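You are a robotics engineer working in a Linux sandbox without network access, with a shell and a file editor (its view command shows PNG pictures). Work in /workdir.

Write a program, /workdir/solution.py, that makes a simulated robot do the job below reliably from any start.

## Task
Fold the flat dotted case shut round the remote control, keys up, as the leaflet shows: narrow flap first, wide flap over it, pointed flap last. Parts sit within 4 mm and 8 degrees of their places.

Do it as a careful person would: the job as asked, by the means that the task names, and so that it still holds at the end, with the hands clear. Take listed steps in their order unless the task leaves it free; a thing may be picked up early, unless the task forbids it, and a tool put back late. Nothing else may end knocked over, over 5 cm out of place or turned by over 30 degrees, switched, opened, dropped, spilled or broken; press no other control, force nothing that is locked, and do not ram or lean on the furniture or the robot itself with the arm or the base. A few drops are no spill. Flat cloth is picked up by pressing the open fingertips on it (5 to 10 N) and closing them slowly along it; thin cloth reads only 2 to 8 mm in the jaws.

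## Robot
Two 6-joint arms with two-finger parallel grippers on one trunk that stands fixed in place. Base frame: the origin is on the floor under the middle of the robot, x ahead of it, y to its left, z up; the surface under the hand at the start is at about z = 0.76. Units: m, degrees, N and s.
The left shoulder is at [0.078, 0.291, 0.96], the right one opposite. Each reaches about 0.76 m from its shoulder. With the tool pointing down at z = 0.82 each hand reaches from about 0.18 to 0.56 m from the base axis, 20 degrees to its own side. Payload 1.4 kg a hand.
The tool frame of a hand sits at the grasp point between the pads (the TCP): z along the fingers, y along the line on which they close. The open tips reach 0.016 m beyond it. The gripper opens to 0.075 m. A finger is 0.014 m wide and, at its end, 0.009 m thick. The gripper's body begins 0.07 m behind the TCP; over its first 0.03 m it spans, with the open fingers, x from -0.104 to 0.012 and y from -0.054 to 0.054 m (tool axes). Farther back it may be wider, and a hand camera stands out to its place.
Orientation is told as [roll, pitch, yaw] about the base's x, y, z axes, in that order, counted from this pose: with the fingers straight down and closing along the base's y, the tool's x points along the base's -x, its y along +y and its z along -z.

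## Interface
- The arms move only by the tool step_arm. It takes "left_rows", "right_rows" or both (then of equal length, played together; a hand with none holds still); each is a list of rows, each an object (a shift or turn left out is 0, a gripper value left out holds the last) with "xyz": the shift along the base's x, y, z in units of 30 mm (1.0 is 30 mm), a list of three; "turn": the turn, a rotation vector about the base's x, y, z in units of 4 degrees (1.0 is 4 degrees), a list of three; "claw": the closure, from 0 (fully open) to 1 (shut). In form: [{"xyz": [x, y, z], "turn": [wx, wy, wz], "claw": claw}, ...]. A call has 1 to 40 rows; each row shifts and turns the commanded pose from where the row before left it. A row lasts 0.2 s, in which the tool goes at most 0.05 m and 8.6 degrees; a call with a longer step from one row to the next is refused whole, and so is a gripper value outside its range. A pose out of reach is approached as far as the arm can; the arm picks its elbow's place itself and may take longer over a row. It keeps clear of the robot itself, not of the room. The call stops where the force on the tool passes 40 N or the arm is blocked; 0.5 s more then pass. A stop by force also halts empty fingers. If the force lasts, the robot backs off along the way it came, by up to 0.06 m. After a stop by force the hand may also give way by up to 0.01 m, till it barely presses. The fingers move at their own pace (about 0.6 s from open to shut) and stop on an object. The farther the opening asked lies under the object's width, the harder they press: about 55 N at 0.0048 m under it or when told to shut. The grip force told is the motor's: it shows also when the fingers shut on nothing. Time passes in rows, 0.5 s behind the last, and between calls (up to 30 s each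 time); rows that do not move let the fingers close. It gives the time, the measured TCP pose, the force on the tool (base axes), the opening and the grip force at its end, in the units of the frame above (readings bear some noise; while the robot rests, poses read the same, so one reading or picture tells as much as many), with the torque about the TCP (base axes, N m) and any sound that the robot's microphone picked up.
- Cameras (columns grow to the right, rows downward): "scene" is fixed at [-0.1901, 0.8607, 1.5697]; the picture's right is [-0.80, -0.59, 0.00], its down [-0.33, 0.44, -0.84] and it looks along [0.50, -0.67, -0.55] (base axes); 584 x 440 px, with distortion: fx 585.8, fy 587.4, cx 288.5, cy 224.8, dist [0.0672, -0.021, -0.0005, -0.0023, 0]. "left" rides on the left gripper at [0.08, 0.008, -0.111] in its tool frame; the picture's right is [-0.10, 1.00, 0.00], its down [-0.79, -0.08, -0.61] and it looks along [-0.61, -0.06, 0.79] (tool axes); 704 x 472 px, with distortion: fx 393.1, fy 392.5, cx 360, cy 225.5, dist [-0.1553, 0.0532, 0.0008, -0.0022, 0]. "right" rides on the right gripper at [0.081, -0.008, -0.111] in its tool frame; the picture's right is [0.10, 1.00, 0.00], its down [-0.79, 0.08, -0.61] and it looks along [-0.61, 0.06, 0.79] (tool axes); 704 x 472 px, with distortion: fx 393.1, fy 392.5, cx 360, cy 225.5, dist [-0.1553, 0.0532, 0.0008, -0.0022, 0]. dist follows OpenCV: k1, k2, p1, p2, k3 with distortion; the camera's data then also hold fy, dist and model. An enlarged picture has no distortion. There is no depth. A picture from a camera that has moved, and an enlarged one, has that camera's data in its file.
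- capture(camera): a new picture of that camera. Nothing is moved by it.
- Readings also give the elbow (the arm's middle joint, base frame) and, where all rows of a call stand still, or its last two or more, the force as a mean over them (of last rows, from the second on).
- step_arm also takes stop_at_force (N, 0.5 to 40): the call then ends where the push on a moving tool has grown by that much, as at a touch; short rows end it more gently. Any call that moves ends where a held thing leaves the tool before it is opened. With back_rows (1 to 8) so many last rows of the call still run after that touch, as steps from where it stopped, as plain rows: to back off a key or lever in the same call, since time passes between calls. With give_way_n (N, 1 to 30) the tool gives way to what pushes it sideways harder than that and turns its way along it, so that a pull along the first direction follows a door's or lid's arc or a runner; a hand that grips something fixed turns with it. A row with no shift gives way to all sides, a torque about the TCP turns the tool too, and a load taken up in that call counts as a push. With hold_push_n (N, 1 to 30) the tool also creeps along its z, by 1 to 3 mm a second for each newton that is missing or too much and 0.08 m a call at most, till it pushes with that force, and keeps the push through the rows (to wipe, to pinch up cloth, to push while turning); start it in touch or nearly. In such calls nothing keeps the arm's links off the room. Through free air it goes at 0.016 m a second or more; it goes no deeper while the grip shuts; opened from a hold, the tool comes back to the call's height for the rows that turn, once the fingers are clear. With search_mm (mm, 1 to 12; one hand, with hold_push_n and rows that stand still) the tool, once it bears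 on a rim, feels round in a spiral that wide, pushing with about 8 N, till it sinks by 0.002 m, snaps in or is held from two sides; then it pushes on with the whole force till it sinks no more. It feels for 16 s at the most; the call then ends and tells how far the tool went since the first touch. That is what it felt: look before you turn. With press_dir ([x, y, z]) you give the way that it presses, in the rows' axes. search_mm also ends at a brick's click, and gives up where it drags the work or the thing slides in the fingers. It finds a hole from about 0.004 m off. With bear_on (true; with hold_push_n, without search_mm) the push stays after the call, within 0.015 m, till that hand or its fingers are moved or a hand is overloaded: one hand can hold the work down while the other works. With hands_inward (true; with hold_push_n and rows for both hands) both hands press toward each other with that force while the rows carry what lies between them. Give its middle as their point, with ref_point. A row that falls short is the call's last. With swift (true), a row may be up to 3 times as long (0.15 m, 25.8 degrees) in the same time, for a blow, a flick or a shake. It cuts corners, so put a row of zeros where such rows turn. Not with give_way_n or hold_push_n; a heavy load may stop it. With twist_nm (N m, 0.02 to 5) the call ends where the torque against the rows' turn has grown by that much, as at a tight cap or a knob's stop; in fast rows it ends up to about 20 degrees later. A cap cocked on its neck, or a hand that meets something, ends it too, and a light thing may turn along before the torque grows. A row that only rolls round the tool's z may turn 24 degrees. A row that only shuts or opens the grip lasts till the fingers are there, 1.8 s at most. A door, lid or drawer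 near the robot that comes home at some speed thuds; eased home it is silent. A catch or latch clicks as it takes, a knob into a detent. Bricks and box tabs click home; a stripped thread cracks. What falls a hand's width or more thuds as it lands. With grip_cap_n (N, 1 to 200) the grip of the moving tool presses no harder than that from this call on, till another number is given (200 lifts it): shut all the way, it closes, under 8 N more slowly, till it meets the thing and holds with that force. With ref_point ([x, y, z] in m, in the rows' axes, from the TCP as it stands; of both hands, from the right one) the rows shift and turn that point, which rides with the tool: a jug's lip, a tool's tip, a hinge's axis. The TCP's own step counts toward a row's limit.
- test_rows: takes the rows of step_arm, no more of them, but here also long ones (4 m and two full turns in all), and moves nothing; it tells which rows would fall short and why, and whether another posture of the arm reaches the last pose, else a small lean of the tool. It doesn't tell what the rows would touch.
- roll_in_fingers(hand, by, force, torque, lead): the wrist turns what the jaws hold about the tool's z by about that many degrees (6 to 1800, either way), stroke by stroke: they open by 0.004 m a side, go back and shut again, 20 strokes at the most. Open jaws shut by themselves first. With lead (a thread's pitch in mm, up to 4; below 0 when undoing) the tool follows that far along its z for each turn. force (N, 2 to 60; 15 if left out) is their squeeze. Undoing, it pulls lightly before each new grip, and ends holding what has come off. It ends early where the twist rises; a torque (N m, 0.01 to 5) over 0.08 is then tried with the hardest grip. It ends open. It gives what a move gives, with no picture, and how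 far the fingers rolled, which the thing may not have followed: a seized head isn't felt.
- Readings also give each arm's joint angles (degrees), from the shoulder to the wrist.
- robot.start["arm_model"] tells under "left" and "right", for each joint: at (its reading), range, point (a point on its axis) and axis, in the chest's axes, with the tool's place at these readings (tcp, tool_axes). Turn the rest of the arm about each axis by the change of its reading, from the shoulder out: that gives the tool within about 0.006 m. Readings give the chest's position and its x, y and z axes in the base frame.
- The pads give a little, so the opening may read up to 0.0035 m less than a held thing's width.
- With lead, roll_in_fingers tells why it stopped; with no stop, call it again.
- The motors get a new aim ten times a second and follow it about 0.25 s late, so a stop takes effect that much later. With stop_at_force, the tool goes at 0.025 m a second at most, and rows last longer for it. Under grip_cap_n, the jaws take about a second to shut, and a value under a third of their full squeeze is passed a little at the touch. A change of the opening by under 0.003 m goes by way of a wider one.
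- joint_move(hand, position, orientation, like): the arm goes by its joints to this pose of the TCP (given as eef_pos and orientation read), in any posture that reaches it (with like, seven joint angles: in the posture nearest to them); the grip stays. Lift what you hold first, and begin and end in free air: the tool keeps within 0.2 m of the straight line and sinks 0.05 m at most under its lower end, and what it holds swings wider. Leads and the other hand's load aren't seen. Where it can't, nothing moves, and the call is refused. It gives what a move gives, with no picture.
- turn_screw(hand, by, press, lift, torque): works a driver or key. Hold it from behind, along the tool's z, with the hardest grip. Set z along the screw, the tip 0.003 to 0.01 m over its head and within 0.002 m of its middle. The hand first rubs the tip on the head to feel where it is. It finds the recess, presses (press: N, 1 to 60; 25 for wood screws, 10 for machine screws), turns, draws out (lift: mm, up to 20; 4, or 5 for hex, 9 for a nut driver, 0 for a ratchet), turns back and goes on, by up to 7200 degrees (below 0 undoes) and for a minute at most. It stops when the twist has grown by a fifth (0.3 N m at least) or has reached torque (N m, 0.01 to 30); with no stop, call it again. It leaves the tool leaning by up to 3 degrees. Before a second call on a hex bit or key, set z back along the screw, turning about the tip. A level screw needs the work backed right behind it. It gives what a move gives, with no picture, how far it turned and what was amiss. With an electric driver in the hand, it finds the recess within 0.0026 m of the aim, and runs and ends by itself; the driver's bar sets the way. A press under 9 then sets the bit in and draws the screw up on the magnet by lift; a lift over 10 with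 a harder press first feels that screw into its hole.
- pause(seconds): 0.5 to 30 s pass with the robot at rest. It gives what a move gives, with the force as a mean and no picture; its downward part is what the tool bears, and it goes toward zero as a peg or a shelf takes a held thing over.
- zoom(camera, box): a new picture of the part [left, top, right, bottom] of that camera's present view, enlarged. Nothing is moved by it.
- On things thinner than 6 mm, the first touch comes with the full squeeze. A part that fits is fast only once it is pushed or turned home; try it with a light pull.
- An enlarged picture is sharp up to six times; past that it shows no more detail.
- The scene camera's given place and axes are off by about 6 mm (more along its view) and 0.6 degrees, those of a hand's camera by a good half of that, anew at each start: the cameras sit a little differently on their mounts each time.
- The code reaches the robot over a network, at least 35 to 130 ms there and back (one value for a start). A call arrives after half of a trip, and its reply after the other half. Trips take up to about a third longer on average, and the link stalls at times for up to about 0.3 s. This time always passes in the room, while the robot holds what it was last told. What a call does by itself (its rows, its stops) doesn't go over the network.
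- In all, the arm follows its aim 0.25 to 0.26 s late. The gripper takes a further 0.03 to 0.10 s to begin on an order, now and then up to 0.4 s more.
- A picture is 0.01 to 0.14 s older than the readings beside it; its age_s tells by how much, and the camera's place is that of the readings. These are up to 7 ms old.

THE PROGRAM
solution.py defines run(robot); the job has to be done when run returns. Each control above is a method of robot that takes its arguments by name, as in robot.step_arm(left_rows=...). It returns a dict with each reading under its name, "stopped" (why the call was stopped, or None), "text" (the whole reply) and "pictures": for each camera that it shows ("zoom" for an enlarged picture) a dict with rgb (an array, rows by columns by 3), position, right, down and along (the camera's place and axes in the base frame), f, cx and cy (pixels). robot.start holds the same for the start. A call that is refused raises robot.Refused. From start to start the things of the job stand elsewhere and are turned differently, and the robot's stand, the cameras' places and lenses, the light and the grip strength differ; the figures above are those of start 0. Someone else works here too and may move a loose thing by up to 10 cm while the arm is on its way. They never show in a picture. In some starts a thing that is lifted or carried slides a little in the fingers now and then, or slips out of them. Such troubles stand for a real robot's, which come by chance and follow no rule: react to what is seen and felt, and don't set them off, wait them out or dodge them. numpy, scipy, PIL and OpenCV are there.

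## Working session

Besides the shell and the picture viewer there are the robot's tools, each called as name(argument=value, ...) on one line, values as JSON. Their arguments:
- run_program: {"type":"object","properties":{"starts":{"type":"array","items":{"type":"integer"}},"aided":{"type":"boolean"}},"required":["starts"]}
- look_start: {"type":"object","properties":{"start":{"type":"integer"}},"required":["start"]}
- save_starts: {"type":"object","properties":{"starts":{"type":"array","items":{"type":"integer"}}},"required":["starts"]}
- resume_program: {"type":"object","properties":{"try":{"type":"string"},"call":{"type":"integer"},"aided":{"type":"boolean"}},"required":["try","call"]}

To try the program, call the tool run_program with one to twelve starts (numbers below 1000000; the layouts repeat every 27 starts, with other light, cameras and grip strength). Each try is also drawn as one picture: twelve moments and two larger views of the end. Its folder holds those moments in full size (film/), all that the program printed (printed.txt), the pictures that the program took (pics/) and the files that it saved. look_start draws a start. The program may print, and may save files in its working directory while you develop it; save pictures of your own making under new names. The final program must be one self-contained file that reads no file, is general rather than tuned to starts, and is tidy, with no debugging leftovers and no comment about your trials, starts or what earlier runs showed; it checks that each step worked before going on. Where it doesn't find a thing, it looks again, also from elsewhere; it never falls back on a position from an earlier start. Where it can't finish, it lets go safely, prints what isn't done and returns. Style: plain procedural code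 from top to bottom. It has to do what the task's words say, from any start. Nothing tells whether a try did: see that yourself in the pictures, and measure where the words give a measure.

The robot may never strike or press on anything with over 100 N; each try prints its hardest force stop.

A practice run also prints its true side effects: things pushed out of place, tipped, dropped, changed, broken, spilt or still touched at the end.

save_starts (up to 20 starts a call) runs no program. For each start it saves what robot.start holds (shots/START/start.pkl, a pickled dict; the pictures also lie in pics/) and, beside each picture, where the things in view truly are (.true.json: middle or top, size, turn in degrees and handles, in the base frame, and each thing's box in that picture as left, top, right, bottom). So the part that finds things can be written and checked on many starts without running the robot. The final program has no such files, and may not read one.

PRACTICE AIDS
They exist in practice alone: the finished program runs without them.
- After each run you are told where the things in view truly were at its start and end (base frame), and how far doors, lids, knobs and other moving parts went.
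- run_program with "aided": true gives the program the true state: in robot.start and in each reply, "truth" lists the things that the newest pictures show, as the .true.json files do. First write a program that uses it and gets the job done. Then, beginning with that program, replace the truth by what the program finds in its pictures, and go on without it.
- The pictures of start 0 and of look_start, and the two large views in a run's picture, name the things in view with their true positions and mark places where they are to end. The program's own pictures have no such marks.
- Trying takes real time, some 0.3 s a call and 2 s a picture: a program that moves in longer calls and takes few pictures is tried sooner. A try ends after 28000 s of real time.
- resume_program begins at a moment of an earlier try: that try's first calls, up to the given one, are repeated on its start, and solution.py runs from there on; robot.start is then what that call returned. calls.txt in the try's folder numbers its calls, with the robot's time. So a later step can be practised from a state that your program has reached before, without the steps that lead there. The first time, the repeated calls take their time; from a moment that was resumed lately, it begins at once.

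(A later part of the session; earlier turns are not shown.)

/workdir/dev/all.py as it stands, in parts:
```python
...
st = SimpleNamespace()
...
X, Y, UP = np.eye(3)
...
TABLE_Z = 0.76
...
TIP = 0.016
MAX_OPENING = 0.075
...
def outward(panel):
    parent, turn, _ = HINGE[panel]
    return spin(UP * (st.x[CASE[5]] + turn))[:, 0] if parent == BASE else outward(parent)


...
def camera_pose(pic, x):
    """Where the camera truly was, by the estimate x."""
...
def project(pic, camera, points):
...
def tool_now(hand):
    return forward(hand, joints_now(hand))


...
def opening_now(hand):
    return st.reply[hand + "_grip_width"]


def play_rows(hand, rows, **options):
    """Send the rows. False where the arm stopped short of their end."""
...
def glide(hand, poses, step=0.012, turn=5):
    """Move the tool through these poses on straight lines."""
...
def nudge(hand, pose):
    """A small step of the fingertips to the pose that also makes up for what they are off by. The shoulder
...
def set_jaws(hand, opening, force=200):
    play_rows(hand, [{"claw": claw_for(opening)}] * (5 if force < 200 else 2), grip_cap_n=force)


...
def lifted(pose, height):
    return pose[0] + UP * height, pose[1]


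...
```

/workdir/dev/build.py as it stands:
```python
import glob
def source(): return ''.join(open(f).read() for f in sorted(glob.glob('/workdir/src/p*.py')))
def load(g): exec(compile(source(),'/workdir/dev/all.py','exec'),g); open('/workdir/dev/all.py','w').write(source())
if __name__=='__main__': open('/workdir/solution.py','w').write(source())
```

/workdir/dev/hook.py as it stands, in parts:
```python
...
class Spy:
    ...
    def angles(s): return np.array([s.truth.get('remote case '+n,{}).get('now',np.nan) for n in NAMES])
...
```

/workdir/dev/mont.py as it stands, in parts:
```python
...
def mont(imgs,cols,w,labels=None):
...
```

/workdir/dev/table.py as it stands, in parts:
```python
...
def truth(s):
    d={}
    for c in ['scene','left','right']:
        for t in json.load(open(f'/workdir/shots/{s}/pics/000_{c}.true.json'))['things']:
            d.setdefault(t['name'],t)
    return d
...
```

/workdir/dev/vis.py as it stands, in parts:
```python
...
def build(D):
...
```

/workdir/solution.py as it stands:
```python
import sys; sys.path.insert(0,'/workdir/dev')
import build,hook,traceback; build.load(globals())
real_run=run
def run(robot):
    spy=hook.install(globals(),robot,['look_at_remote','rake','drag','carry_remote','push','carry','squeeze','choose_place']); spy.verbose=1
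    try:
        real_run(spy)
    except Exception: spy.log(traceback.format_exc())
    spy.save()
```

```bash
cd /workdir; cat dev/ld.py; cat dev/places.py; cat dev/taken.py; cat dev/C; cat dev/ed.py
```

```text
import sys,pickle,glob; sys.path.insert(0,'/workdir/dev')
import build,data; from mont import mont
build.load(globals())
np.set_printoptions(precision=1,suppress=True,linewidth=200)
def load(f):
    d=pickle.load(open(f,'rb')); vars(st).update(d['st']); st.reply=d['reply']
    pic=picture_from(d['name'],d['pic'],d['reply']); pic.raw=d['pic']['rgb']; pic.truth=d['truth']
    pic.angles=np.array([d['truth'].get('remote case '+n,{}).get('now',np.nan) for n in NAME[1:]])
    return pic
def classes(pic): return (np.dstack([pic.blue,(1-pic.blue-pic.red).clip(0,1)*pic.light,pic.red])*255*(0.3+0.7*pic.clear[...,None])).astype(np.uint8)
def load_state(f): vars(st).update(pickle.load(open(f,'rb')))
def overlay(pic,r,im=None):
    im=pic.raw[...,::-1].copy() if im is None else im
    if hasattr(r,'edges'):
        uv=project(pic,camera_pose(pic,r.x),placed(frames(r.x),r.edges.owner,r.edges.local))
        for p,h in zip(uv,r.hits): cv2.circle(im,tuple(int(v) for v in p.round()),1 if h else 2,(0,255,0) if h else (0,255,255),-1)
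    return im
import json,table
class FakeRobot:
    def __init__(s,n): s.start=pickle.load(open(f'/workdir/shots/{n}/start.pkl','rb'))
def shot(n,name='scene'):
    r=FakeRobot(n); start_up(r); pic=picture_from(name,r.start['pictures'][name],r.start); pic.raw=r.start['pictures'][name]['rgb']; pic.truth=table.truth(n); return pic
def wire(pic,x,parts,im,col=(0,255,0),s=1):
    poses=frames(x)
    for part in parts:
        P=SOLIDS[part].points; uv=project(pic,camera_pose(pic,x),placed(poses,np.full(len(P),part),P))
        for p in uv: cv2.circle(im,tuple(int(v) for v in (p*s).round()),1,col,-1)
    return im
exec(open('/workdir/dev/ld.py').read())
import time
found=pickle.load(open('/workdir/dev/found.pkl','rb'))
def setup(n):
    pic=shot(n); st.x=found[n].copy(); st.present=PANELS+[LEAFLET_BODY]
    t=pic.truth; tx=data.true_x(t); off=st.x[:2]-tx[:2]
    st.P*=1e-4
    note_free_table(pic,PANELS)
    r=t.get('remote control')
    if r: assume_on_table(REMOTE,np.array(r['centre'][:2])+off,r['yaw']-90,0.001,1); st.present.append(REMOTE_BODY)
    for h in SIDE: st.reply[h+'_eef_pos']=forward(h,PARKED[h])[0]; st.reply[h+'_orientation']=[0,0,0]
    return pic
if __name__=='__main__':
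  for n in map(int,sys.argv[1:]):
    pic=setup(n)
    x,y=MAP[...,0],MAP[...,1]
    st.free=np.maximum(st.free,((x>0.24)&(x<0.6)&(y>-0.22)&(y<0.3))).astype(np.float32)
    if REMOTE_BODY in st.present and not best_plan(remote_grips()): g=handy_spot(); assume_on_table(REMOTE,g,heading(g-[0.06,-0.3,0]),0.001,1)
    t0=time.time()
    try:
        p=choose_place(); dt=time.time()-t0; s=changed(CASE[PLANAR],p)
        W=[plan_in(changed(CREASES,c,s),m) for c,m in TRIALS]
        print(n,(st.x[CASE[PLANAR]]*[1000,1000,1]).round(),'->',(p*[1000,1000,1]).round(),f'awk {awkwardness(p):.2f} {dt:.0f}s',' '.join(f'{w.hand[0]}{w.ease:.1f}' for w in W),flush=True)
    except Trouble as e: print(n,e,time.time()-t0,flush=True)
import sys; sys.path.insert(0,'/workdir/dev')
from near import *
ims=[];labs=[]
for d in sorted((f for p in sys.argv[2:] for f in glob.glob(f'/workdir/runs/{p}*')),key=lambda d:int(d.split('start')[1])%27):
    n=int(d.split('start')[1]); fs=sorted(glob.glob(d+'/p*.pkl')); bare=None
    for a,b in list(zip(fs,fs[1:]))[1:int(sys.argv[1])]:
        pic=load(a); nxt=pickle.load(open(b,'rb'))['st']
        if nxt['remote_in']: break
        st.x=nxt['x']; st.present=nxt['present']
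        if bare is None: bare,free=np.zeros(MAP.shape[:2],bool),np.zeros(MAP.shape[:2],np.float32)
        st.bare,st.free=bare,free; note_free_table(pic); bare,free=st.bare,st.free
    im=np.zeros(MAP.shape[:2]+(3,),np.uint8); im[st.free>0]=(160,60,0); im[st.taken>0]=(90,90,90); im[st.taken>0.05]=(200,200,200)
    im=cv2.resize(im,None,fx=3,fy=3,interpolation=cv2.INTER_NEAREST); o,u,v=LAY[n%27]; worst=9
    for k,(lo,hi) in BOXES.items():
        P=np.array([o+a*u+b*v for a,b in((lo[0],lo[1]),(hi[0],lo[1]),(hi[0],hi[1]),(lo[0],hi[1]))])
        cv2.polylines(im,[(((P-MAP[0,0])[:,1::-1]/CELL+0.5)*3).astype(np.int32)],True,(0,0,255) if hi[2]>0.9 else (0,255,255))
        if hi[2]>0.9: worst=min(worst,on_map(st.taken,P)[P[:,1]>-0.58].min(initial=9))
    ims.append(im[::-1,::-1]); labs.append(f'{n} {worst*1000:.0f}')
cv2.imwrite('/workdir/pics/taken.png',mont(ims,4,360,labs))
#!/usr/bin/env python3
# compact log: dev/C prefix [from-pattern] ; drops move lines whose true state did not change
import sys,subprocess,re
t=subprocess.run(['/workdir/dev/L']+sys.argv[1:2],capture_output=True,text=True).stdout
last=None; L=t.split('\n'); print(L[0]); L=L[1:]
if len(sys.argv)>2:
    i=next((i for i,l in enumerate(L) if re.search(sys.argv[2],l)),0); L=L[i:]
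if len(sys.argv)>3:
    i=next((i for i,l in enumerate(L) if re.search(sys.argv[3],l)),len(L)); L=L[:i+1]
for l in L:
    m=re.match(r'  #(\d+) ([lr]) (\d+) (T.*) F (.*)',l)
    if m:
        if m.group(4)==last: continue
        last=m.group(4)
    if l.startswith(('    ~','     ~','  File "/workdir/dev/hook','    ^')) or re.match(r'\s+[~^]+$',l): continue
    if ' | ' in l:
        a,b=l.split(' | '); l=a if b==last else l; last=b
    print(l.replace(',762,',',').replace(',t0',''))
import glob
def sub(a,b,f=None):
    fs=[f] if f else [g for g in sorted(glob.glob('/workdir/src/p*.py')) if a in open(g).read()]
    assert len(fs)==1,(fs,a)
    s=open(fs[0]).read(); assert s.count(a)==1,(s.count(a),a); open(fs[0],'w').write(s.replace(a,b))
def redo(start,end,new):
    """replace from start up to (not including) end"""
    fs=[g for g in sorted(glob.glob('/workdir/src/p*.py')) if start in open(g).read()]; assert len(fs)==1,(fs,start)
    s=open(fs[0]).read(); assert s.count(start)==1,start; a=s.index(start); b=s.index(end,a+len(start)) if end else len(s); open(fs[0],'w').write(s[:a]+new+s[b:])
```

```bash
cd /workdir; L=runs/045_start1088/log.txt; sed -n '356,403p' $L | cut -c1-175 | sed 's/,762//;s/,t0//g'; P=runs/045_start1088/pics; ls $P | grep -E "^(22|23|24|25|26)[0-9]_.*png" | tr '\n' ' '
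```

```text
#221 t800 > push wide flap 169.60184329349795 0.012
  #222 r 11 T 88 96 82 15 14 11 13 c 392,-11,41 r 0,0,4,0 F [0. 0. 0.] w 0.1
#223 case r True 0.74 n110 mis 0.04 f2 E 85 95 81 18 14 11 11 c 380,-17,41 r -0.4,-1.4,3.0,-0.1 | T 88 96 82 15 14 11 13 c 392,-11,41 r 0,0,4,0
   plan fold the wide flap: right ease 1.00 cost 0.00 q [ 53.  41.  78.  61.  90. -78.]
  #224 r 8 T 88 96 82 15 14 11 13 c 392,-11,41 r 0,0,4,0 F [-0. -0.  0.] w 0.1
     ~miss [ 0.0242  1.3078 -0.1083]
  #225 r 2 T 88 96 82 15 14 11 13 c 392,-11,41 r 0,0,4,0 F [0. 1. 1.] w 0.1
     ~ [-0.9525  3.7918  1.5139] 0.2
  #226 r 2 T 88 96 82 15 14 11 13 c 392,-11,41 r 0,0,4,0 F [1. 1. 1.] w 0.1
     ~ [ 0.3781 -0.4351  1.6238] 0.1
  #227 r 2 T 88 96 82 15 14 11 13 c 392,-11,41 r 0,0,4,0 F [ 0. -0.  0.] w 0.1
     ~ [-1.3994  0.603  -2.7114] 0.3
  #228 r 16 T 88 96 96 57 14 11 13 c 392,-11,41 r 0,0,4,0 F [-0. -0.  1.] w 0.1
     ~miss [-0.4683 -1.1409 -0.3166]
  #229 r 2 T 88 96 96 62 14 11 13 c 392,-11,41 r 0,0,4,0 F [1. 1. 1.] w 0.1
     ~ [0.9077 0.0488 2.3545] 0.5
  #230 r 2 T 88 96 96 84 14 10 13 c 392,-11,41 r 0,0,4,0 F [ 1. -0.  1.] w 0.1
     ~ [ 0.1675 -0.3078 -0.1618] 0.9
  #231 r 2 T 88 96 96 84 14 10 13 c 392,-11,41 r 0,0,4,0 F [-1. -1. -0.] w 0.1
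     ~ [-2.4644 -0.6429 -1.2825] 0.4
  #232 r 2 T 88 96 96 84 14 10 13 c 392,-11,41 r 0,0,4,0 F [-0. -0.  0.] w 0.1
     ~ [-1.6755 -1.5806 -3.7351] 0.3
  #233 r 10 T 88 96 96 84 14 10 13 c 392,-11,41 r 0,0,4,0 F [ 0.  0. -1.] w 0.1
     ~miss [-0.8848 -0.6978 -0.8093]
  #234 r 17 T 88 96 96 84 14 10 13 c 392,-11,41 r 0,0,4,0 F [ 0. -1. -0.] w 74.8
#235 case r True 0.90 n86 mis 0.04 f3 E 84 95 85 97 14 11 12 c 384,-21,40 r -0.4,-1.4,3.0,-0.1 | T 88 96 96 84 14 10 13 c 392,-11,41 r 0,0,4,0
#235 t842 > squeeze
  #236 r 6 T 88 96 96 84 14 10 13 c 392,-11,41 r 0,0,4,0 F [0. 0. 0.] w 74.8
#237 case r True 0.91 n52 mis 0.02 f6 E 84 92 95 97 14 10 12 c 383,-20,40 r -0.4,-1.4,3.0,-0.1 | T 88 96 96 84 14 10 13 c 392,-11,41 r 0,0,4,0
   plan squeeze the sides: right ease 1.00 cost 0.00 q [41. 52. 68. 60. 90.  0.]
  #238 r 6 T 88 96 96 84 14 10 13 c 392,-11,41 r 0,0,4,0 F [-0. -0.  0.] w 74.8
     ~miss [-0.5088  1.236   0.6485]
  #239 r 2 T 88 96 96 84 14 10 13 c 392,-11,41 r 0,0,4,0 F [-2. -1.  0.] w 74.8
     ~ [0.3991 0.6839 0.8854] 0.4
  #240 r 2 T 88 96 96 84 14 10 13 c 392,-11,41 r 0,0,4,0 F [0. 1. 0.] w 74.8
     ~ [1.302  0.0628 4.1039] 0.7
  #241 r 2 T 88 96 96 84 14 10 13 c 392,-11,41 r 0,0,4,0 F [ 0.  1. -0.] w 74.8
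     ~ [-3.0112  0.0882 -3.8143] 0.6
  #242 r 6 T 88 96 96 84 14 10 13 c 392,-11,41 r 0,0,4,0 F [-0. -0.  0.] w 74.8
     ~miss [-0.0115 -0.81    0.2575]
  #243 r 2 T 88 96 96 84 14 10 13 c 392,-11,41 r 0,0,4,0 F [-1. -1.  1.] w 65.9
  #244 r 2 T 88 96 96 84 14 10 13 c 393,-12,41 r -1,1,4,0 F [-2. -1.  1.] w 62.1
  #245 r 2 T 105 78 90 89 14 10 13 c 395,-13,41 r -2,1,4,0 F [ 1.  0. -1.] w 57.9
  #246 r 2 T 105 78 90 89 14 10 13 c 395,-13,41 r -2,1,4,0 F [-0.  0.  0.] w 75.0
  #247 r 8 T 105 78 90 89 14 10 13 c 395,-13,41 r -2,1,4,0 F [0. 0. 0.] w 75.0
     ~miss [1.5398 0.6176 0.6313]
  #248 r 5 T 105 78 90 89 14 10 13 c 395,-13,41 r -2,1,4,0 F [ 1.  1. -0.] w 75.0
#249 case r True 0.88 n85 mis 0.03 f2 E 89 92 89 101 14 10 12 c 383,-20,41 r -0.4,-1.4,3.0,-0.1 | T 105 78 90 89 14 10 13 c 395,-13,41 r -2,1,4,0
229_right.png 232_right.png 244_right.png 247_right.png 261_right.png 264_right.png 
```

```bash
cd /workdir; cat > dev/sq.py <<'E'
import sys,glob,re,numpy as np
for d in sorted(f for p in sys.argv[1:] for f in glob.glob(f'/workdir/runs/{p}*/log.txt')):
    L=open(d).read().split('\n')
    for i,l in enumerate(L):
        if '> squeeze' not in l: continue
        rows=[];miss=None
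        for m in L[i+1:]:
            if ' > ' in m: break
            g=re.match(r'  #\d+ [lr] \d+ T (\S+) (\S+) (\S+) (\S+) \S+ \S+ \S+ c (\S+?),(\S+?),\S+?,(\S+?),t.* w (\S+)',m)
            if g: rows.append([float(v) for v in g.groups()])
            g=re.match(r'\s+~miss \[(.*)\]',m)
            if g and rows and min(r[-1] for r in rows[1:] or [[75]])>70: miss=[float(v) for v in g.group(1).split()]
        R=np.array(rows); k=R[:,-1].argmin(); a=R[k-3]; v=np.array([-np.sin(np.radians(a[6])),np.cos(np.radians(a[6]))])
        print(d.split('/')[-2][:3],d.split('start')[1][:-8].rjust(4),'NS',*R[k-3:k+1,0].astype(int),'WS',*R[k-3:k+1,2].astype(int),'dv',*[f'{(r[4:6]-a[4:6])@v:.0f}' for r in R[k-2:k+1]],'yaw',int(R[k,6]-a[6]),'z%.1f'%miss[2],'w',R[k,-1])
E
python3 dev/sq.py 038 039 040 041 042 043 045
```

```text
038    0 NS 84 84 89 91 WS 92 92 91 91 dv 0 0 0 yaw -1 z-1.6 w 57.8
038    1 NS 92 92 92 92 WS 92 92 92 92 dv 0 0 1 yaw -1 z1.7 w 58.1
038    2 NS 84 84 84 89 WS 94 94 94 92 dv 0 0 -1 yaw 0 z-1.8 w 58.0
038   24 NS 86 86 86 89 WS 92 92 92 91 dv 0 0 -1 yaw 0 z1.3 w 58.0
038   25 NS 87 87 88 92 WS 86 86 86 88 dv 0 0 1 yaw 0 z0.6 w 57.9
038   26 NS 84 84 89 90 WS 89 89 89 90 dv 0 0 1 yaw 0 z1.0 w 58.1
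039  111 NS 88 88 88 89 WS 87 87 88 91 dv 0 0 -1 yaw 0 z-3.5 w 57.9
039  112 NS 88 88 88 89 WS 92 92 92 92 dv 0 0 -1 yaw 0 z1.3 w 57.6
039  112 NS 90 90 90 90 WS 92 92 92 92 dv 0 0 0 yaw 0 z-1.1 w 57.9
039  113 NS 85 85 85 89 WS 89 89 90 90 dv 0 0 -1 yaw -1 z-2.6 w 58.1
039  114 NS 87 87 87 89 WS 90 90 90 90 dv 0 0 0 yaw 0 z2.6 w 58.1
039  115 NS 84 84 84 90 WS 91 91 91 90 dv 0 0 -1 yaw 0 z-2.4 w 57.5
039  116 NS 87 87 87 89 WS 92 92 92 91 dv 0 0 0 yaw 0 z0.5 w 57.9
040  117 NS 92 92 92 93 WS 96 96 95 93 dv 0 -1 -3 yaw 0 z-3.9 w 58.0
040  118 NS 92 92 92 92 WS 82 82 82 90 dv 0 1 2 yaw 0 z-0.2 w 57.8
040  119 NS 91 91 91 93 WS 95 95 95 93 dv 0 -2 -3 yaw 0 z0.7 w 58.0
040  120 NS 87 87 87 90 WS 99 99 99 93 dv 0 0 -1 yaw 0 z1.0 w 57.8
040  121 NS 91 91 91 92 WS 93 93 93 92 dv 0 0 -1 yaw 0 z1.0 w 57.6
040  122 NS 86 86 86 89 WS 92 92 92 91 dv 0 0 -1 yaw 0 z0.6 w 58.1
041  137 NS 89 89 89 91 WS 92 92 92 91 dv 0 0 2 yaw 0 z0.1 w 57.4
041  142 NS 86 86 89 90 WS 102 102 94 93 dv 0 -2 -4 yaw 0 z-0.7 w 57.9
041  143 NS 87 87 87 89 WS 90 90 90 90 dv 0 0 0 yaw 0 z-0.9 w 57.9
041  145 NS 87 87 87 89 WS 86 86 86 91 dv 0 0 0 yaw 0 z-1.1 w 58.0
041  147 NS 87 87 87 89 WS 88 88 88 90 dv 0 0 0 yaw 0 z-0.4 w 57.8
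041  157 NS 92 92 92 92 WS 90 90 90 90 dv 0 0 0 yaw 0 z-0.1 w 58.1
042  123 NS 87 87 87 90 WS 92 92 92 91 dv 0 0 -2 yaw 0 z-1.3 w 57.3
042  124 NS 88 88 88 89 WS 89 89 90 90 dv 0 0 -1 yaw 0 z0.6 w 58.0
042  125 NS 89 89 89 90 WS 90 90 90 90 dv 0 0 0 yaw 0 z-0.4 w 58.4
042  126 NS 91 91 91 91 WS 89 89 89 89 dv 0 0 1 yaw 0 z-1.3 w 58.0
042  127 NS 89 89 89 90 WS 90 90 90 90 dv 0 0 -1 yaw 0 z-1.0 w 57.8
042  128 NS 85 85 85 92 WS 103 103 101 91 dv -1 -2 -4 yaw 0 z-1.9 w 57.4
043  129 NS 86 86 86 88 WS 93 93 93 92 dv 0 0 -1 yaw 0 z-0.6 w 58.1
043  130 NS 90 90 90 91 WS 94 94 94 92 dv 0 0 -2 yaw 0 z1.2 w 58.0
043  131 NS 89 89 89 90 WS 98 98 98 91 dv 0 0 -1 yaw 0 z-0.2 w 58.1
043  132 NS 88 88 88 89 WS 93 93 93 93 dv 0 0 -1 yaw 0 z-0.1 w 57.9
043  133 NS 87 87 87 94 WS 100 100 100 90 dv 0 0 -2 yaw 0 z-0.4 w 57.6
043  134 NS 88 88 88 89 WS 95 95 95 93 dv 0 0 0 yaw 0 z1.7 w 58.0
045 1088 NS 88 88 88 105 WS 96 96 96 90 dv 0 -1 -3 yaw 0 z0.3 w 57.9
```

```bash
cd /workdir; for d in 042_start128 043_start133 041_start142 040_start120 045_start1088; do awk '/> squeeze/{c=1} c&&/w 6[56]\./{print FILENAME, $1,$2; exit}' runs/$d/log.txt; done
cat > dev/exp_sq.py <<'E'
N=['narrow side','narrow flap','wide side','wide flap']
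def run(robot):
    T={}
    def show(tag,r):
        T.update({t['name']:t for t in r.get('truth',[])})
        print(tag,[round(T.get('remote case '+n,{}).get('now',-1),1) for n in N],[round(v*1000,1) for v in T.get('red dotted remote case',{}).get('centre',[])][:2],'w',r[hand+'_grip_width'],'F',r[hand+'_gripper_force'],'t',r['time_s'])
    hand=min(('left','right'),key=lambda h:robot.start[h+'_eef_pos'][2])
    show('0',robot.start)
    for w,cap,n in STEPS:
        show(f'{w} {cap}',robot.step_arm(**{hand+'_rows':[{'claw':1-w/75}]*n},grip_cap_n=cap))
E
(cat dev/exp_sq.py; echo "STEPS=[(66,200,2),(61.5,200,2),(57.8,200,2),(75,200,2)]") > solution.py
```

```text
runs/042_start128/log.txt #191 l
runs/043_start133/log.txt #250 r
runs/041_start142/log.txt #202 l
runs/040_start120/log.txt #232 l
runs/045_start1088/log.txt #243 r
```

resume_program(try="045_start1088", call=242, aided=true)

```text
start 1088: the program ran to its end; ended at 650 s after 4 calls; force stops 0; side effects: none; picture: runs/046_start1088/film.png
truly, at the start (base frame, m): red dotted remote case middle [0.533, 0.126, 0.762], turned -171.0 degrees; remote control middle [0.547, -0.155, 0.769], turned 61.0 degrees; yellow striped lining middle [0.202, -0.264, 0.78]; pressing board middle [0.202, -0.258, 0.768], turned -135.0 degrees; remote case pointed flap middle [0.389, 0.104, 0.78], turned to 14.0 degrees (shut 90.0, open 0.0); remote case head end middle [0.426, 0.11, 0.765], turned to 13.5 degrees (shut 90.0, open 0.0); needle bar middle [0.429, -0.415, 0.955], slid to 0.0 (shut -0.001, open 0.028); remote case wide flap middle [0.544, 0.049, 0.78], turned to 13.9 degrees (shut 90.0, open 0.0); foot pressure screw middle [0.441, -0.426, 1.018], turned to 120.0 degrees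 (shut 0.0, open 240.0); presser foot middle [0.44, -0.425, 0.896], slid to 0.0022 (shut 0.0, open 0.011); red dotted remote cover middle [0.467, -0.395, 0.831]; remote case wide side middle [0.539, 0.086, 0.765], turned to 12.7 degrees (shut 90.0, open 0.0); thread tension nut middle [0.482, -0.424, 0.912], turned to 120.0 degrees (shut 0.0, open 240.0); remote case narrow side middle [0.527, 0.164, 0.764], turned to 13.1 degrees (shut 90.0, open 0.0); remote case narrow flap middle [0.522, 0.195, 0.777], turned to 13.9 degrees (shut 90.0, open 0.0); sewing machine middle [0.329, -0.538, 0.913], turned to -0.0 degrees (shut 0.0, open 48.0)
truly, at the end (base frame, m): red dotted remote case middle [0.395, -0.013, 0.762], turned 41.0 degrees; remote case narrow flap middle [0.398, -0.016, 0.784], turned to 91.6 degrees (shut 90.0, open 0.0); remote case wide flap middle [0.396, -0.014, 0.789], turned to 87.9 degrees (shut 90.0, open 0.0); remote case wide side middle [0.377, 0.007, 0.775], turned to 92.6 degrees (shut 90.0, open 0.0); remote case narrow side middle [0.412, -0.033, 0.773], turned to 91.6 degrees (shut 90.0, open 0.0); remote case head end middle [0.476, 0.059, 0.765], turned to 10.3 degrees (shut 90.0, open 0.0); remote case short end middle [0.315, -0.084, 0.765], turned to 13.6 degrees (shut 90.0, open 0.0); remote case pointed flap middle [0.505, 0.084, 0.777], turned to 12.7 degrees (shut 90.0, open 0.0); pressing board middle [0.202, -0.258, 0.768], turned -135.0 degrees; yellow striped lining middle [0.202, -0.264, 0.78]; red dotted remote cover middle [0.467, -0.395, 0.831]; presser foot middle [0.44, -0.425, 0.896], slid to 0.0022 (shut 0.0, open 0.011); needle bar middle [0.429, -0.415, 0.955], slid to 0.0 (shut -0.001, open 0.028); thread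 tension nut middle [0.482, -0.424, 0.912], turned to 120.0 degrees (shut 0.0, open 240.0); leaflet middle [0.82, 0.119, 0.893], turned -130.0 degrees
truly, parts that move: remote case pointed flap turns from 90 (shut) to 0 (open) degrees: 14 at the start, 12.7 to 14 on the way, 12.7 at the end; remote case head end turns from 90 (shut) to 0 (open) degrees: 13.5 at the start, 10.3 to 13.6 on the way, 10.3 at the end; needle bar slides from -1 (shut) to 28 (open) mm: 0 at the start, 0 to 0 on the way, 0 at the end; remote case wide flap turns from 90 (shut) to 0 (open) degrees: 13.9 at the start, 10.7 to 87.9 on the way, 87.9 at the end; foot pressure screw turns from 0 (shut) to 240 (open) degrees: 120 at the start, 120 to 120 on the way, 120 at the end; presser foot slides from 0 (shut) to 11 (open) mm: 2.2 at the start, 2.2 to 2.2 on the way, 2.2 at the end; remote case wide side turns from 90 (shut) to 0 (open) degrees: 12.7 at the start, -0.2 to 95.7 on the way, 92.6 at the end; thread tension nut turns from 0 (shut) to 240 (open) degrees: 120 at the start, 120 to 120 on the way, 120 at the end
0 [88.5, 91.4, 95.7, 84.6] [393.0, -12.0] w 0.0748 F 0.1 t 640.8
66 200 [88.5, 91.4, 95.7, 84.6] [393.0, -12.0] w 0.0659 F 0.0 t 642.0
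61.5 200 [88.5, 91.5, 95.7, 84.6] [394.0, -12.0] w 0.0622 F 0.2 t 643.2
57.8 200 [91.6, 91.6, 92.6, 87.8] [395.0, -13.0] w 0.0581 F 0.3 t 649.0
75 200 [91.6, 91.6, 92.6, 87.9] [395.0, -13.0] w 0.0751 F 0.0 t 650.1
```

```bash
cd /workdir; cat > dev/exp_sq2.py <<'E'
import sys,pickle,random,traceback; sys.path.insert(0,'/workdir/dev')
import build,hook; build.load(globals())
def run(robot):
    D='/workdir/runs/045_start1088/'
    vars(st).update(pickle.load(open(D+'p249.pkl','rb'))['st'])
    spy=hook.Spy(robot,globals()); st.robot=spy; st.reply=robot.start; hand='right'
    st.arm[hand].command=[m for m in pickle.load(open(D+'moves.pkl','rb'))['moves'] if m['n']==242][0]['belief']
    A=lambda:spy.angles()[:4].round(1)
    C=lambda:np.r_[spy.truth['red dotted remote case']['centre'][:2],0]
    v=outward(WIDE_SIDE); home=tool_now(hand); c0=C()+v*0.0015; rng=random.Random(SEED)
    try:
      for k in range(COUNT):
        name,steps=list(WAYS.items())[k%len(WAYS)]
        at=lambda side,up:(home[0]+C()-c0+v*side+UP*up,home[1])
        goal=rng.uniform(96,102); before=A()
        glide(hand,[at(0,0.016),at(-0.005,0.016)],step=0.003); s=-0.007
        while A()[2]<goal-1.5 and s>-0.02:
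            nudge(hand,at(s,0.016)); s-=0.0012
        off=rng.uniform(-0.0025,0.0025); glide(hand,[at(off,0.016),at(off,0)],step=0.004)
        a=A(); c=C(); ws=[]; z=tool_now(hand)[0][2]-TIP-TABLE_Z
        for w,cap,n in steps:
            play_rows(hand,[{'claw':1-x/75} for x in (w if isinstance(w,list) else [w]*n)],grip_cap_n=cap); ws.append(round(opening_now(hand)*1000,1))
        set_jaws(hand,MAX_OPENING); b=A()
        spy.log(name,'leaned',before[0],'->',a,'=>',b,'jump %.1f'%(b[0]-a[0]),'dv %.0f'%((C()-c)@v*1000),'z %.1f'%(z*1000),ws)
    except Exception: spy.log(traceback.format_exc())
E
(cat dev/exp_sq2.py; cat <<'E'
SEED=1;COUNT=24
WAYS={'A':[(66,200,2),(61.5,200,2),(57.8,200,2)],'B':[(66,200,2),(57.8,1,5)],'C':[(66,200,2),([66-0.5*k for k in range(17)]+[57.8],200,0)]}
E
) > solution.py
```

```text
(no output)
```

resume_program(try="045_start1088", call=242, aided=true)

```text
start 1088: the program ran to its end; ended at 802 s after 114 calls; force stops 1, the hardest at 40 N; side effects: none; picture: runs/047_start1088/film.png
truly, at the start (base frame, m): red dotted remote case middle [0.533, 0.126, 0.762], turned -171.0 degrees; remote control middle [0.547, -0.155, 0.769], turned 61.0 degrees; yellow striped lining middle [0.202, -0.264, 0.78]; pressing board middle [0.202, -0.258, 0.768], turned -135.0 degrees; remote case pointed flap middle [0.389, 0.104, 0.78], turned to 14.0 degrees (shut 90.0, open 0.0); remote case head end middle [0.426, 0.11, 0.765], turned to 13.5 degrees (shut 90.0, open 0.0); needle bar middle [0.429, -0.415, 0.955], slid to 0.0 (shut -0.001, open 0.028); remote case wide flap middle [0.544, 0.049, 0.78], turned to 13.9 degrees (shut 90.0, open 0.0); foot pressure screw middle [0.441, -0.426, 1.018], turned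 to 120.0 degrees (shut 0.0, open 240.0); presser foot middle [0.44, -0.425, 0.896], slid to 0.0022 (shut 0.0, open 0.011); red dotted remote cover middle [0.467, -0.395, 0.831]; remote case wide side middle [0.539, 0.086, 0.765], turned to 12.7 degrees (shut 90.0, open 0.0); thread tension nut middle [0.482, -0.424, 0.912], turned to 120.0 degrees (shut 0.0, open 240.0); remote case narrow side middle [0.527, 0.164, 0.764], turned to 13.1 degrees (shut 90.0, open 0.0); remote case narrow flap middle [0.522, 0.195, 0.777], turned to 13.9 degrees (shut 90.0, open 0.0); sewing machine middle [0.329, -0.538, 0.913], turned to -0.0 degrees (shut 0.0, open 48.0)
truly, at the end (base frame, m): red dotted remote case middle [0.548, -0.146, 0.762], turned 42.0 degrees; remote control middle [0.543, -0.148, 0.772], turned 132.0 degrees; remote case wide flap middle [0.547, -0.145, 0.789], turned to 92.8 degrees (shut 90.0, open 0.0); remote case narrow flap middle [0.547, -0.145, 0.783], turned to 77.8 degrees (shut 90.0, open 0.0); remote case wide side middle [0.529, -0.125, 0.775], turned to 87.9 degrees (shut 90.0, open 0.0); remote case short end middle [0.468, -0.217, 0.765], turned to 13.3 degrees (shut 90.0, open 0.0); remote case head end middle [0.629, -0.074, 0.764], turned to 6.6 degrees (shut 90.0, open 0.0); remote case pointed flap middle [0.657, -0.049, 0.777], turned to 22.9 degrees (shut 90.0, open 0.0); red dotted remote cover middle [0.467, -0.395, 0.831]; finished green remote cover middle [0.821, -0.234, 0.765]; thread tension nut middle [0.482, -0.424, 0.912], turned to 120.0 degrees (shut 0.0, open 240.0); needle bar middle [0.429, -0.415, 0.955], slid to 0.0 (shut -0.001, open 0.028); pressing board middle [0.202, -0.258, 0.768], turned -135.0 degrees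; yellow striped lining middle [0.202, -0.264, 0.78]; foot pressure screw middle [0.441, -0.426, 1.018], turned to 120.0 degrees (shut 0.0, open 240.0); leaflet middle [0.82, 0.119, 0.893], turned -130.0 degrees
truly, parts that move: remote case pointed flap turns from 90 (shut) to 0 (open) degrees: 14 at the start, 12.1 to 23.1 on the way, 22.9 at the end; remote case head end turns from 90 (shut) to 0 (open) degrees: 13.5 at the start, 6.4 to 13.5 on the way, 6.6 at the end; needle bar slides from -1 (shut) to 28 (open) mm: 0 at the start, 0 to 0 on the way, 0 at the end; remote case wide flap turns from 90 (shut) to 0 (open) degrees: 13.9 at the start, 13.9 to 92.9 on the way, 92.8 at the end; foot pressure screw turns from 0 (shut) to 240 (open) degrees: 120 at the start, 120 to 120 on the way, 120 at the end; presser foot slides from 0 (shut) to 11 (open) mm: 2.2 at the start, 2.2 to 2.2 on the way, 2.2 at the end; remote case wide side turns from 90 (shut) to 0 (open) degrees: 12.7 at the start, 12.7 to 102.6 on the way, 87.9 at the end; thread tension nut turns from 0 (shut) to 240 (open) degrees: 120 at the start, 120 to 120 on the way, 120 at the end
```

```bash
cd /workdir; cat runs/047_start1088/log.txt
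```

```text
A leaned 88.5 -> [88.5 91.4 95.7 84.6] => [91.6 91.6 92.4 88. ] jump 3.1 dv -2 z 4.3 [65.8, 61.9, 58.0]
B leaned 91.6 -> [91.7 91.9 94.  86.4] => [94.5 89.1 90.4 90.1] jump 2.8 dv -5 z 5.3 [66.1, 57.6]
C leaned 94.5 -> [94.6 89.1 96.  84.4] => [95.5 88.2 92.9 87.6] jump 0.9 dv -2 z 7.4 [65.7, 58.2]
A leaned 95.5 -> [ 95.4  88.2 102.6  77.2] => [99.3 84.1 93.1 87.7] jump 3.9 dv -3 z 5.1 [66.1, 61.1, 58.3]
B leaned 99.3 -> [99.3 84.1 99.2 81.3] => [101.5  81.7  90.2  90.9] jump 2.2 dv -6 z 7.0 [66.2, 59.6]
C leaned 101.5 -> [100.3  81.9  99.6  80.9] => [102.6  80.   91.   90.2] jump 2.3 dv -2 z 3.3 [65.5, 58.1]
A leaned 102.6 -> [102.8  80.2  95.2  85.8] => [103.6  79.3  91.4  89.8] jump 0.8 dv 0 z -1.0 [66.1, 60.9, 58.0]
  #99 ! stopped in row 10 (right hand): the arm was blocked (hand on something outside); the commanded pose is now the measured one ['stops so far: 1', 'stopped in row 10 (right hand): the arm was blocked (hand on something outside); the commanded pose is now the measured one']
  #100 ! None ['stops so far: 1']
  #101 ! None ['stops so far: 1']
  #102 ! None ['stops so far: 1']
  #103 ! None ['stops so far: 1']
  #104 ! None ['stops so far: 1']
  #105 ! None ['stops so far: 1']
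  #106 ! None ['stops so far: 1']
  #107 ! None ['stops so far: 1']
  #108 ! stopped in row 2 (right hand): the force on the tool passed its limit at 40 N (the readings are from after the stop); the commanded pose is now the measured one ['stops so far: 2, the hardest at 40 N', 'stopped in row 2 (right hand): the force on the tool passed its limit at 40 N (the readings are from after the stop); the commanded pose is now the measured one']
  #109 ! None ['stops so far: 2, the hardest at 40 N']
  #110 ! None ['stops so far: 2, the hardest at 40 N']
  #111 ! stopped in row 10 (right hand): the arm was blocked (hand on something outside); the commanded pose is now the measured one ['stops so far: 3, the hardest at 40 N', 'stopped in row 10 (right hand): the arm was blocked (hand on something outside); the commanded pose is now the measured one']
  #112 ! None ['stops so far: 3, the hardest at 40 N']
  #113 ! None ['stops so far: 3, the hardest at 40 N']
  #114 ! None ['stops so far: 3, the hardest at 40 N']
B leaned 103.6 -> [103.6  79.3  91.9  89.4] => [105.   77.8  87.9  92.8] jump 1.4 dv -13 z 4.2 [66.2, 57.9]
Traceback (most recent call last):
  File "solution.py", line 16, in run
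    glide(hand,[at(0,0.016),at(-0.005,0.016)],step=0.003); s=-0.007
    ~~~~~^^^^^^^^^^^^^^^^^^^^^^^^^^^^^^^^^^^^^^^^^^^^^^^^
  File "/workdir/dev/all.py", line 744, in glide
    raise Trouble("a move is out of reach")
<run_path>.Trouble: a move is out of reach
```

```bash
cd /workdir; python3 - <<'E'
s=open('dev/exp_sq2.py').read()
s=s[:s.index('    try:')]+'''    for dz,w in [(-0.004,57.8),(-0.004,57),(-0.004,56.3),(-0.003,56.3),(-0.0015,57),(-0.0015,56.3),(0,57.8),(0,57),(0,56.3),(0.002,57),(0.002,56.3)]:
        glide(hand,[lifted(home,0.012),lifted(home,dz)],step=0.004)
        a=A(); c=C(); z=tool_now(hand)[0][2]-TIP-TABLE_Z; F=st.reply[hand+'_force']
        for x in (61.5,w): set_jaws(hand,x/1000)
        g=(opening_now(hand),st.reply[hand+'_gripper_force']); set_jaws(hand,MAX_OPENING); b=A()
        spy.log('z %.1f'%(z*1000),w,a,'=>',b,'jump %.1f'%(b[0]-a[0]),'dv %.0f'%((C()-c)@v*1000),g,F)
'''
open('solution.py','w').write(s.replace('SEED','1'))
E
```

```text
(no output)
```

resume_program(try="045_start1088", call=242, aided=true)

```text
start 1088: the program ran to its end; ended at 710 s after 44 calls; force stops 0; side effects: none; picture: runs/048_start1088/film.png
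truly, at the start (base frame, m): red dotted remote case middle [0.533, 0.126, 0.762], turned -171.0 degrees; remote control middle [0.547, -0.155, 0.769], turned 61.0 degrees; yellow striped lining middle [0.202, -0.264, 0.78]; pressing board middle [0.202, -0.258, 0.768], turned -135.0 degrees; remote case pointed flap middle [0.389, 0.104, 0.78], turned to 14.0 degrees (shut 90.0, open 0.0); remote case head end middle [0.426, 0.11, 0.765], turned to 13.5 degrees (shut 90.0, open 0.0); needle bar middle [0.429, -0.415, 0.955], slid to 0.0 (shut -0.001, open 0.028); remote case wide flap middle [0.544, 0.049, 0.78], turned to 13.9 degrees (shut 90.0, open 0.0); foot pressure screw middle [0.441, -0.426, 1.018], turned to 120.0 degrees (shut 0.0, open 240.0); presser foot middle [0.44, -0.425, 0.896], slid to 0.0022 (shut 0.0, open 0.011); red dotted remote cover middle [0.467, -0.395, 0.831]; remote case wide side middle [0.539, 0.086, 0.765], turned to 12.7 degrees (shut 90.0, open 0.0); thread tension nut middle [0.482, -0.424, 0.912], turned to 120.0 degrees (shut 0.0, open 240.0); remote case narrow side middle [0.527, 0.164, 0.764], turned to 13.1 degrees (shut 90.0, open 0.0); remote case narrow flap middle [0.522, 0.195, 0.777], turned to 13.9 degrees (shut 90.0, open 0.0); sewing machine middle [0.329, -0.538, 0.913], turned to -0.0 degrees (shut 0.0, open 48.0)
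truly, at the end (base frame, m): red dotted remote case middle [0.395, -0.014, 0.762], turned 41.0 degrees; remote case narrow flap middle [0.397, -0.016, 0.784], turned to 89.1 degrees (shut 90.0, open 0.0); remote case wide flap middle [0.396, -0.014, 0.789], turned to 90.2 degrees (shut 90.0, open 0.0); remote case wide side middle [0.377, 0.006, 0.775], turned to 90.1 degrees (shut 90.0, open 0.0); remote case short end middle [0.315, -0.084, 0.765], turned to 13.6 degrees (shut 90.0, open 0.0); remote case head end middle [0.476, 0.058, 0.764], turned to 10.2 degrees (shut 90.0, open 0.0); remote case pointed flap middle [0.505, 0.083, 0.777], turned to 12.6 degrees (shut 90.0, open 0.0); pressing board middle [0.202, -0.258, 0.768], turned -135.0 degrees; yellow striped lining middle [0.202, -0.264, 0.78]; red dotted remote cover middle [0.467, -0.395, 0.831]; presser foot middle [0.44, -0.425, 0.896], slid to 0.0022 (shut 0.0, open 0.011); needle bar middle [0.429, -0.415, 0.955], slid to 0.0 (shut -0.001, open 0.028); thread tension nut middle [0.482, -0.424, 0.912], turned to 120.0 degrees (shut 0.0, open 240.0); leaflet middle [0.82, 0.119, 0.893], turned -130.0 degrees
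truly, parts that move: remote case pointed flap turns from 90 (shut) to 0 (open) degrees: 14 at the start, 12.6 to 14 on the way, 12.6 at the end; remote case head end turns from 90 (shut) to 0 (open) degrees: 13.5 at the start, 10.2 to 13.5 on the way, 10.2 at the end; needle bar slides from -1 (shut) to 28 (open) mm: 0 at the start, 0 to 0 on the way, 0 at the end; remote case wide flap turns from 90 (shut) to 0 (open) degrees: 13.9 at the start, 13.9 to 90.3 on the way, 90.2 at the end; foot pressure screw turns from 0 (shut) to 240 (open) degrees: 120 at the start, 120 to 120 on the way, 120 at the end; presser foot slides from 0 (shut) to 11 (open) mm: 2.2 at the start, 2.2 to 2.2 on the way, 2.2 at the end; remote case wide side turns from 90 (shut) to 0 (open) degrees: 12.7 at the start, 12.7 to 95.7 on the way, 90.1 at the end; thread tension nut turns from 0 (shut) to 240 (open) degrees: 120 at the start, 120 to 120 on the way, 120 at the end
```

```bash
cd /workdir; cat runs/048_start1088/log.txt
```

```text
z 2.4 57.8 [88.5 91.4 95.7 84.6] => [91.6 91.5 92.4 88. ] jump 3.1 dv -2 (0.058, 0.6) [-0.4, 0.3, 0.5]
z 0.8 57 [91.6 91.5 92.4 88. ] => [92.8 91.  90.8 89.7] jump 1.2 dv 0 (0.0571, 1.7) [0.6, -0.2, 3.6]
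z 1.0 56.3 [92.8 91.  90.8 89.7] => [92.7 90.8 90.4 90. ] jump -0.1 dv -1 (0.0569, 5.2) [1.3, 0.1, 2.7]
z 1.4 56.3 [92.7 90.8 90.4 90. ] => [92.8 90.9 90.4 90. ] jump 0.1 dv -1 (0.0567, 5.7) [-0.1, 0.1, -0.1]
z 3.0 57 [92.8 90.9 90.4 90. ] => [92.8 90.9 90.4 90. ] jump 0.0 dv -1 (0.0571, 2.4) [-0.4, 0.0, 0.3]
z 3.5 56.3 [92.8 90.9 90.4 90. ] => [92.8 91.  90.4 90.1] jump 0.0 dv 0 (0.0568, 4.7) [-0.8, 0.7, 0.6]
z 5.0 57.8 [92.8 91.  90.4 90.1] => [92.8 91.  90.4 90.1] jump 0.0 dv 1 (0.0577, 0.4) [-0.1, 0.4, 0.6]
z 3.0 57 [92.8 91.  90.4 90.1] => [92.8 90.9 90.4 90.1] jump 0.0 dv -1 (0.0573, 1.3) [-0.9, -0.2, 0.1]
z 5.3 56.3 [92.8 90.9 90.4 90.1] => [93.  90.8 90.2 90.3] jump 0.2 dv 0 (0.057, 4.5) [-1.0, 0.4, 0.8]
z 5.3 57 [93.  90.8 90.2 90.3] => [93.3 90.5 90.2 90.2] jump 0.3 dv 1 (0.0571, 1.7) [-0.9, -0.9, 1.6]
z 7.5 56.3 [93.3 90.5 90.2 90.2] => [94.6 89.1 90.1 90.2] jump 1.3 dv 0 (0.0567, 4.3) [0.1, 0.6, 0.5]
```

```bash
cd /workdir; cat > /tmp/v.py <<'E'
exec(open('/workdir/dev/ld.py').read())
ims=[];labs=[]
for f in ['045_start1088/p237','045_start1088/p249','045_start1088/p251','045_start1088/p266','045_start1088/p283','045_start1088/p300']:
    pic=load(f'/workdir/runs/{f}.pkl'); cam=camera_pose(pic,st.x)
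    for e in (-1,1):
        p=st.x[:3]+outward(HEAD_END)*0.09*e+UP*0.012; u,v=project(pic,cam,p[None])[0].astype(int)
        if 0<u<704 and 0<v<472:
            im=cv2.copyMakeBorder(pic.raw[...,::-1],80,80,80,80,0)[v:v+160,u:u+160]; ims.append(im); labs.append(f[-3:]+f' {e} {pic.angles[0]:.0f}')
cv2.imwrite('/tmp/m.png',mont(ims,4,320,labs))
E
python3 /tmp/v.py; sed -n '416,520p' dev/all.py
```

```text
def solve(x, P, across, shift, found, reach, active):
    """One robust step that joins the measured edge shifts with what is already known."""
    root = np.linalg.cholesky(P)
    J = np.array([across(x + STEP * (np.arange(len(x)) == k)) / STEP[k] for k in active]).T @ root[active]
    prior, d = np.linalg.solve(root, x - st.x), np.zeros(len(x))
    for scale in np.array([1, 0.5, 0.3, 0.2, 0.2]) * (reach + 1):
        w = found / (1 + ((shift - J @ d) / scale) ** 2) ** 2 / (0.7 + 0.15 * reach) ** 2
        H = J.T @ (J * w[:, None]) + np.eye(len(x))
        d = np.linalg.solve(H, J.T @ (w * shift) - prior)
    P = root @ np.linalg.solve(H, root.T)
    return x + root @ d, (P + P.T) / 2, found & (abs(shift - J @ d) < 1.5)


def fit_edges(pic, parts, x, prior):
    active = np.r_[THINGS, LEAFLET, JITTER, MOUNT[pic.name]]
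    if pic.name in SIDE:
        active = np.r_[active, OFFSET[pic.name], SAG[pic.name]]
    for reach in (16, 10, 6, 4, 3) if pic.name in SIDE else (8, 6, 4, 3):
        edges = edge_points(pic, x, parts)
        if len(edges.uv) < 10:
            return SimpleNamespace(x=st.x, P=st.P, share=0.0, seen=np.zeros(10), met=np.zeros(10))
        across = lambda y: ((project(pic, camera_pose(pic, y), placed(frames(y), edges.owner, edges.local))
                             - edges.uv) * edges.normal).sum(1)
        x, P, met = solve(x, prior, across, *find_edges(pic, edges, reach), reach, active)
        x[CREASES] = x[CREASES].clip(-3, MOST_FOLDED)
    return SimpleNamespace(x=x, P=P, share=met.mean(), seen=np.bincount(edges.owner, minlength=10),
                           met=np.bincount(edges.owner[met], minlength=10))


def surprise(x):
    """How far the state x is from the estimate: 1 or more is not to be put down to chance."""
    return (x - st.x) @ np.linalg.solve(st.P, x - st.x) / 60


def fit(pic, parts, start):
    """Fit these solids to the picture. Where the outcome is a surprise, the things have moved, not the cameras."""
    x = start
    if surprise(start) < 1:
        result = fit_edges(pic, parts, start, st.P)
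        if surprise(result.x) < 1:
            return result
        x = result.x
    change = np.maximum(abs(x - st.x), abs(start - st.x))[THINGS]
    return fit_edges(pic, parts, start, st.P + np.diag(changed(THINGS, 4 * change ** 2, 0 * start)))


def adopt(result):
    st.x, st.P = result.x, result.P


def fit_fingers(pic):
    """Learn from the outline of the open fingers how the hand's camera sits."""
    spans = [(np.array(a) / 1000 + Y * pic.opening / 2, np.subtract(b, a) / 1000 / n, i, s)
             for a, b, n in FINGER_EDGES for i in range(n) for s in (1, -1)]
    points = np.array([(a + way * (i + 0.5)) * [1, s, 1] for a, way, i, s in spans])
    ways = np.array([way * [1, s, 1] * s for _, way, _, s in spans])
    mount, bright = MOUNT[pic.name], pic.rgb.max(2)

    def outline(x):
        camera = fixed_camera(pic, x)
        uv = project(pic, camera, points)
        along = project(pic, camera, points + ways / 10) - uv
        return uv, along[:, ::-1] * [1, -1] / norm(along, axis=1)[:, None]

    def contrast(x):
        uv, normal = outline(x)
        return np.tanh((sample(bright, uv + 2 * normal) - sample(bright, uv - 2 * normal)) / 25).sum()

    tries = [st.x.copy() for _ in range(13 * 13 * 7)]
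    for x, offset in zip(tries, product(np.linspace(-3, 3, 13), np.linspace(-3, 3, 13), np.linspace(-3, 3, 7))):
        x[mount[:3]] += spread(mount[:3]) * offset
    x = max(tries, key=contrast)
    for reach in (5, 4, 3, 3):
        uv, normal = outline(x)
        values = sample(bright, uv[:, None] + np.arange(-reach - 1, reach + 2)[None, :, None] * normal[:, None])
        shift, strength = best_offsets(*[values[:, 2:] - values[:, :-2]] * 2)
        x, P, met = solve(x, st.P, lambda y: ((outline(y)[0] - uv) * normal).sum(1), shift, strength > 12, reach, mount)
    if met.mean() > 0.7:
        st.x, st.P = x, P
    return met.mean() > 0.7


def sweep(pic, layers, centre, radius, yaws, cell, count=4):
    """The best few places and yaws on the table for a set of marks, each layer being a picture and its points."""
    camera = camera_pose(pic, st.x)
    n = int(radius / cell) + 1
    pad = int(max(norm(points[:, :2], axis=1).max() for _, points in layers) / cell) + 2
    axis = np.arange(-n - pad, n + pad + 1) * cell
    ground = np.dstack(np.meshgrid(axis + centre[0], axis + centre[1], [TABLE_Z], indexing="ij")).reshape(-1, 3)
    total = np.zeros((len(yaws), 2 * n + 1, 2 * n + 1), np.float32)
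    for image, points in layers:
        levels = np.round(points[:, 2] / 0.005).astype(int)
        for level in set(levels):
            uv = project(pic, camera, ground + UP * level * 0.005).reshape(len(axis), -1, 2)
            flat = sample(image * pic.clear, uv) / len(points)
            for k, yaw in enumerate(yaws):
                for i, j in np.round(points[levels == level] @ spin(UP * yaw).T / cell).astype(int)[:, :2] + pad:
                    total[k] += flat[i:i + 2 * n + 1, j:j + 2 * n + 1]
    x, y = np.meshgrid(centre[0] + axis[pad:-pad], centre[1] + axis[pad:-pad], indexing="ij")
    total[:, (x > WORK_FAR) | (y < WORK_RIGHT) | (x - y > WORK_CORNER)] = -9
    found, m = [], int(0.025 / cell)
    for _ in range(count):
        k, i, j = np.unravel_index(total.argmax(), total.shape)
        found.append([centre[0] + (i - n) * cell, centre[1] + (j - n) * cell, yaws[k]])
```

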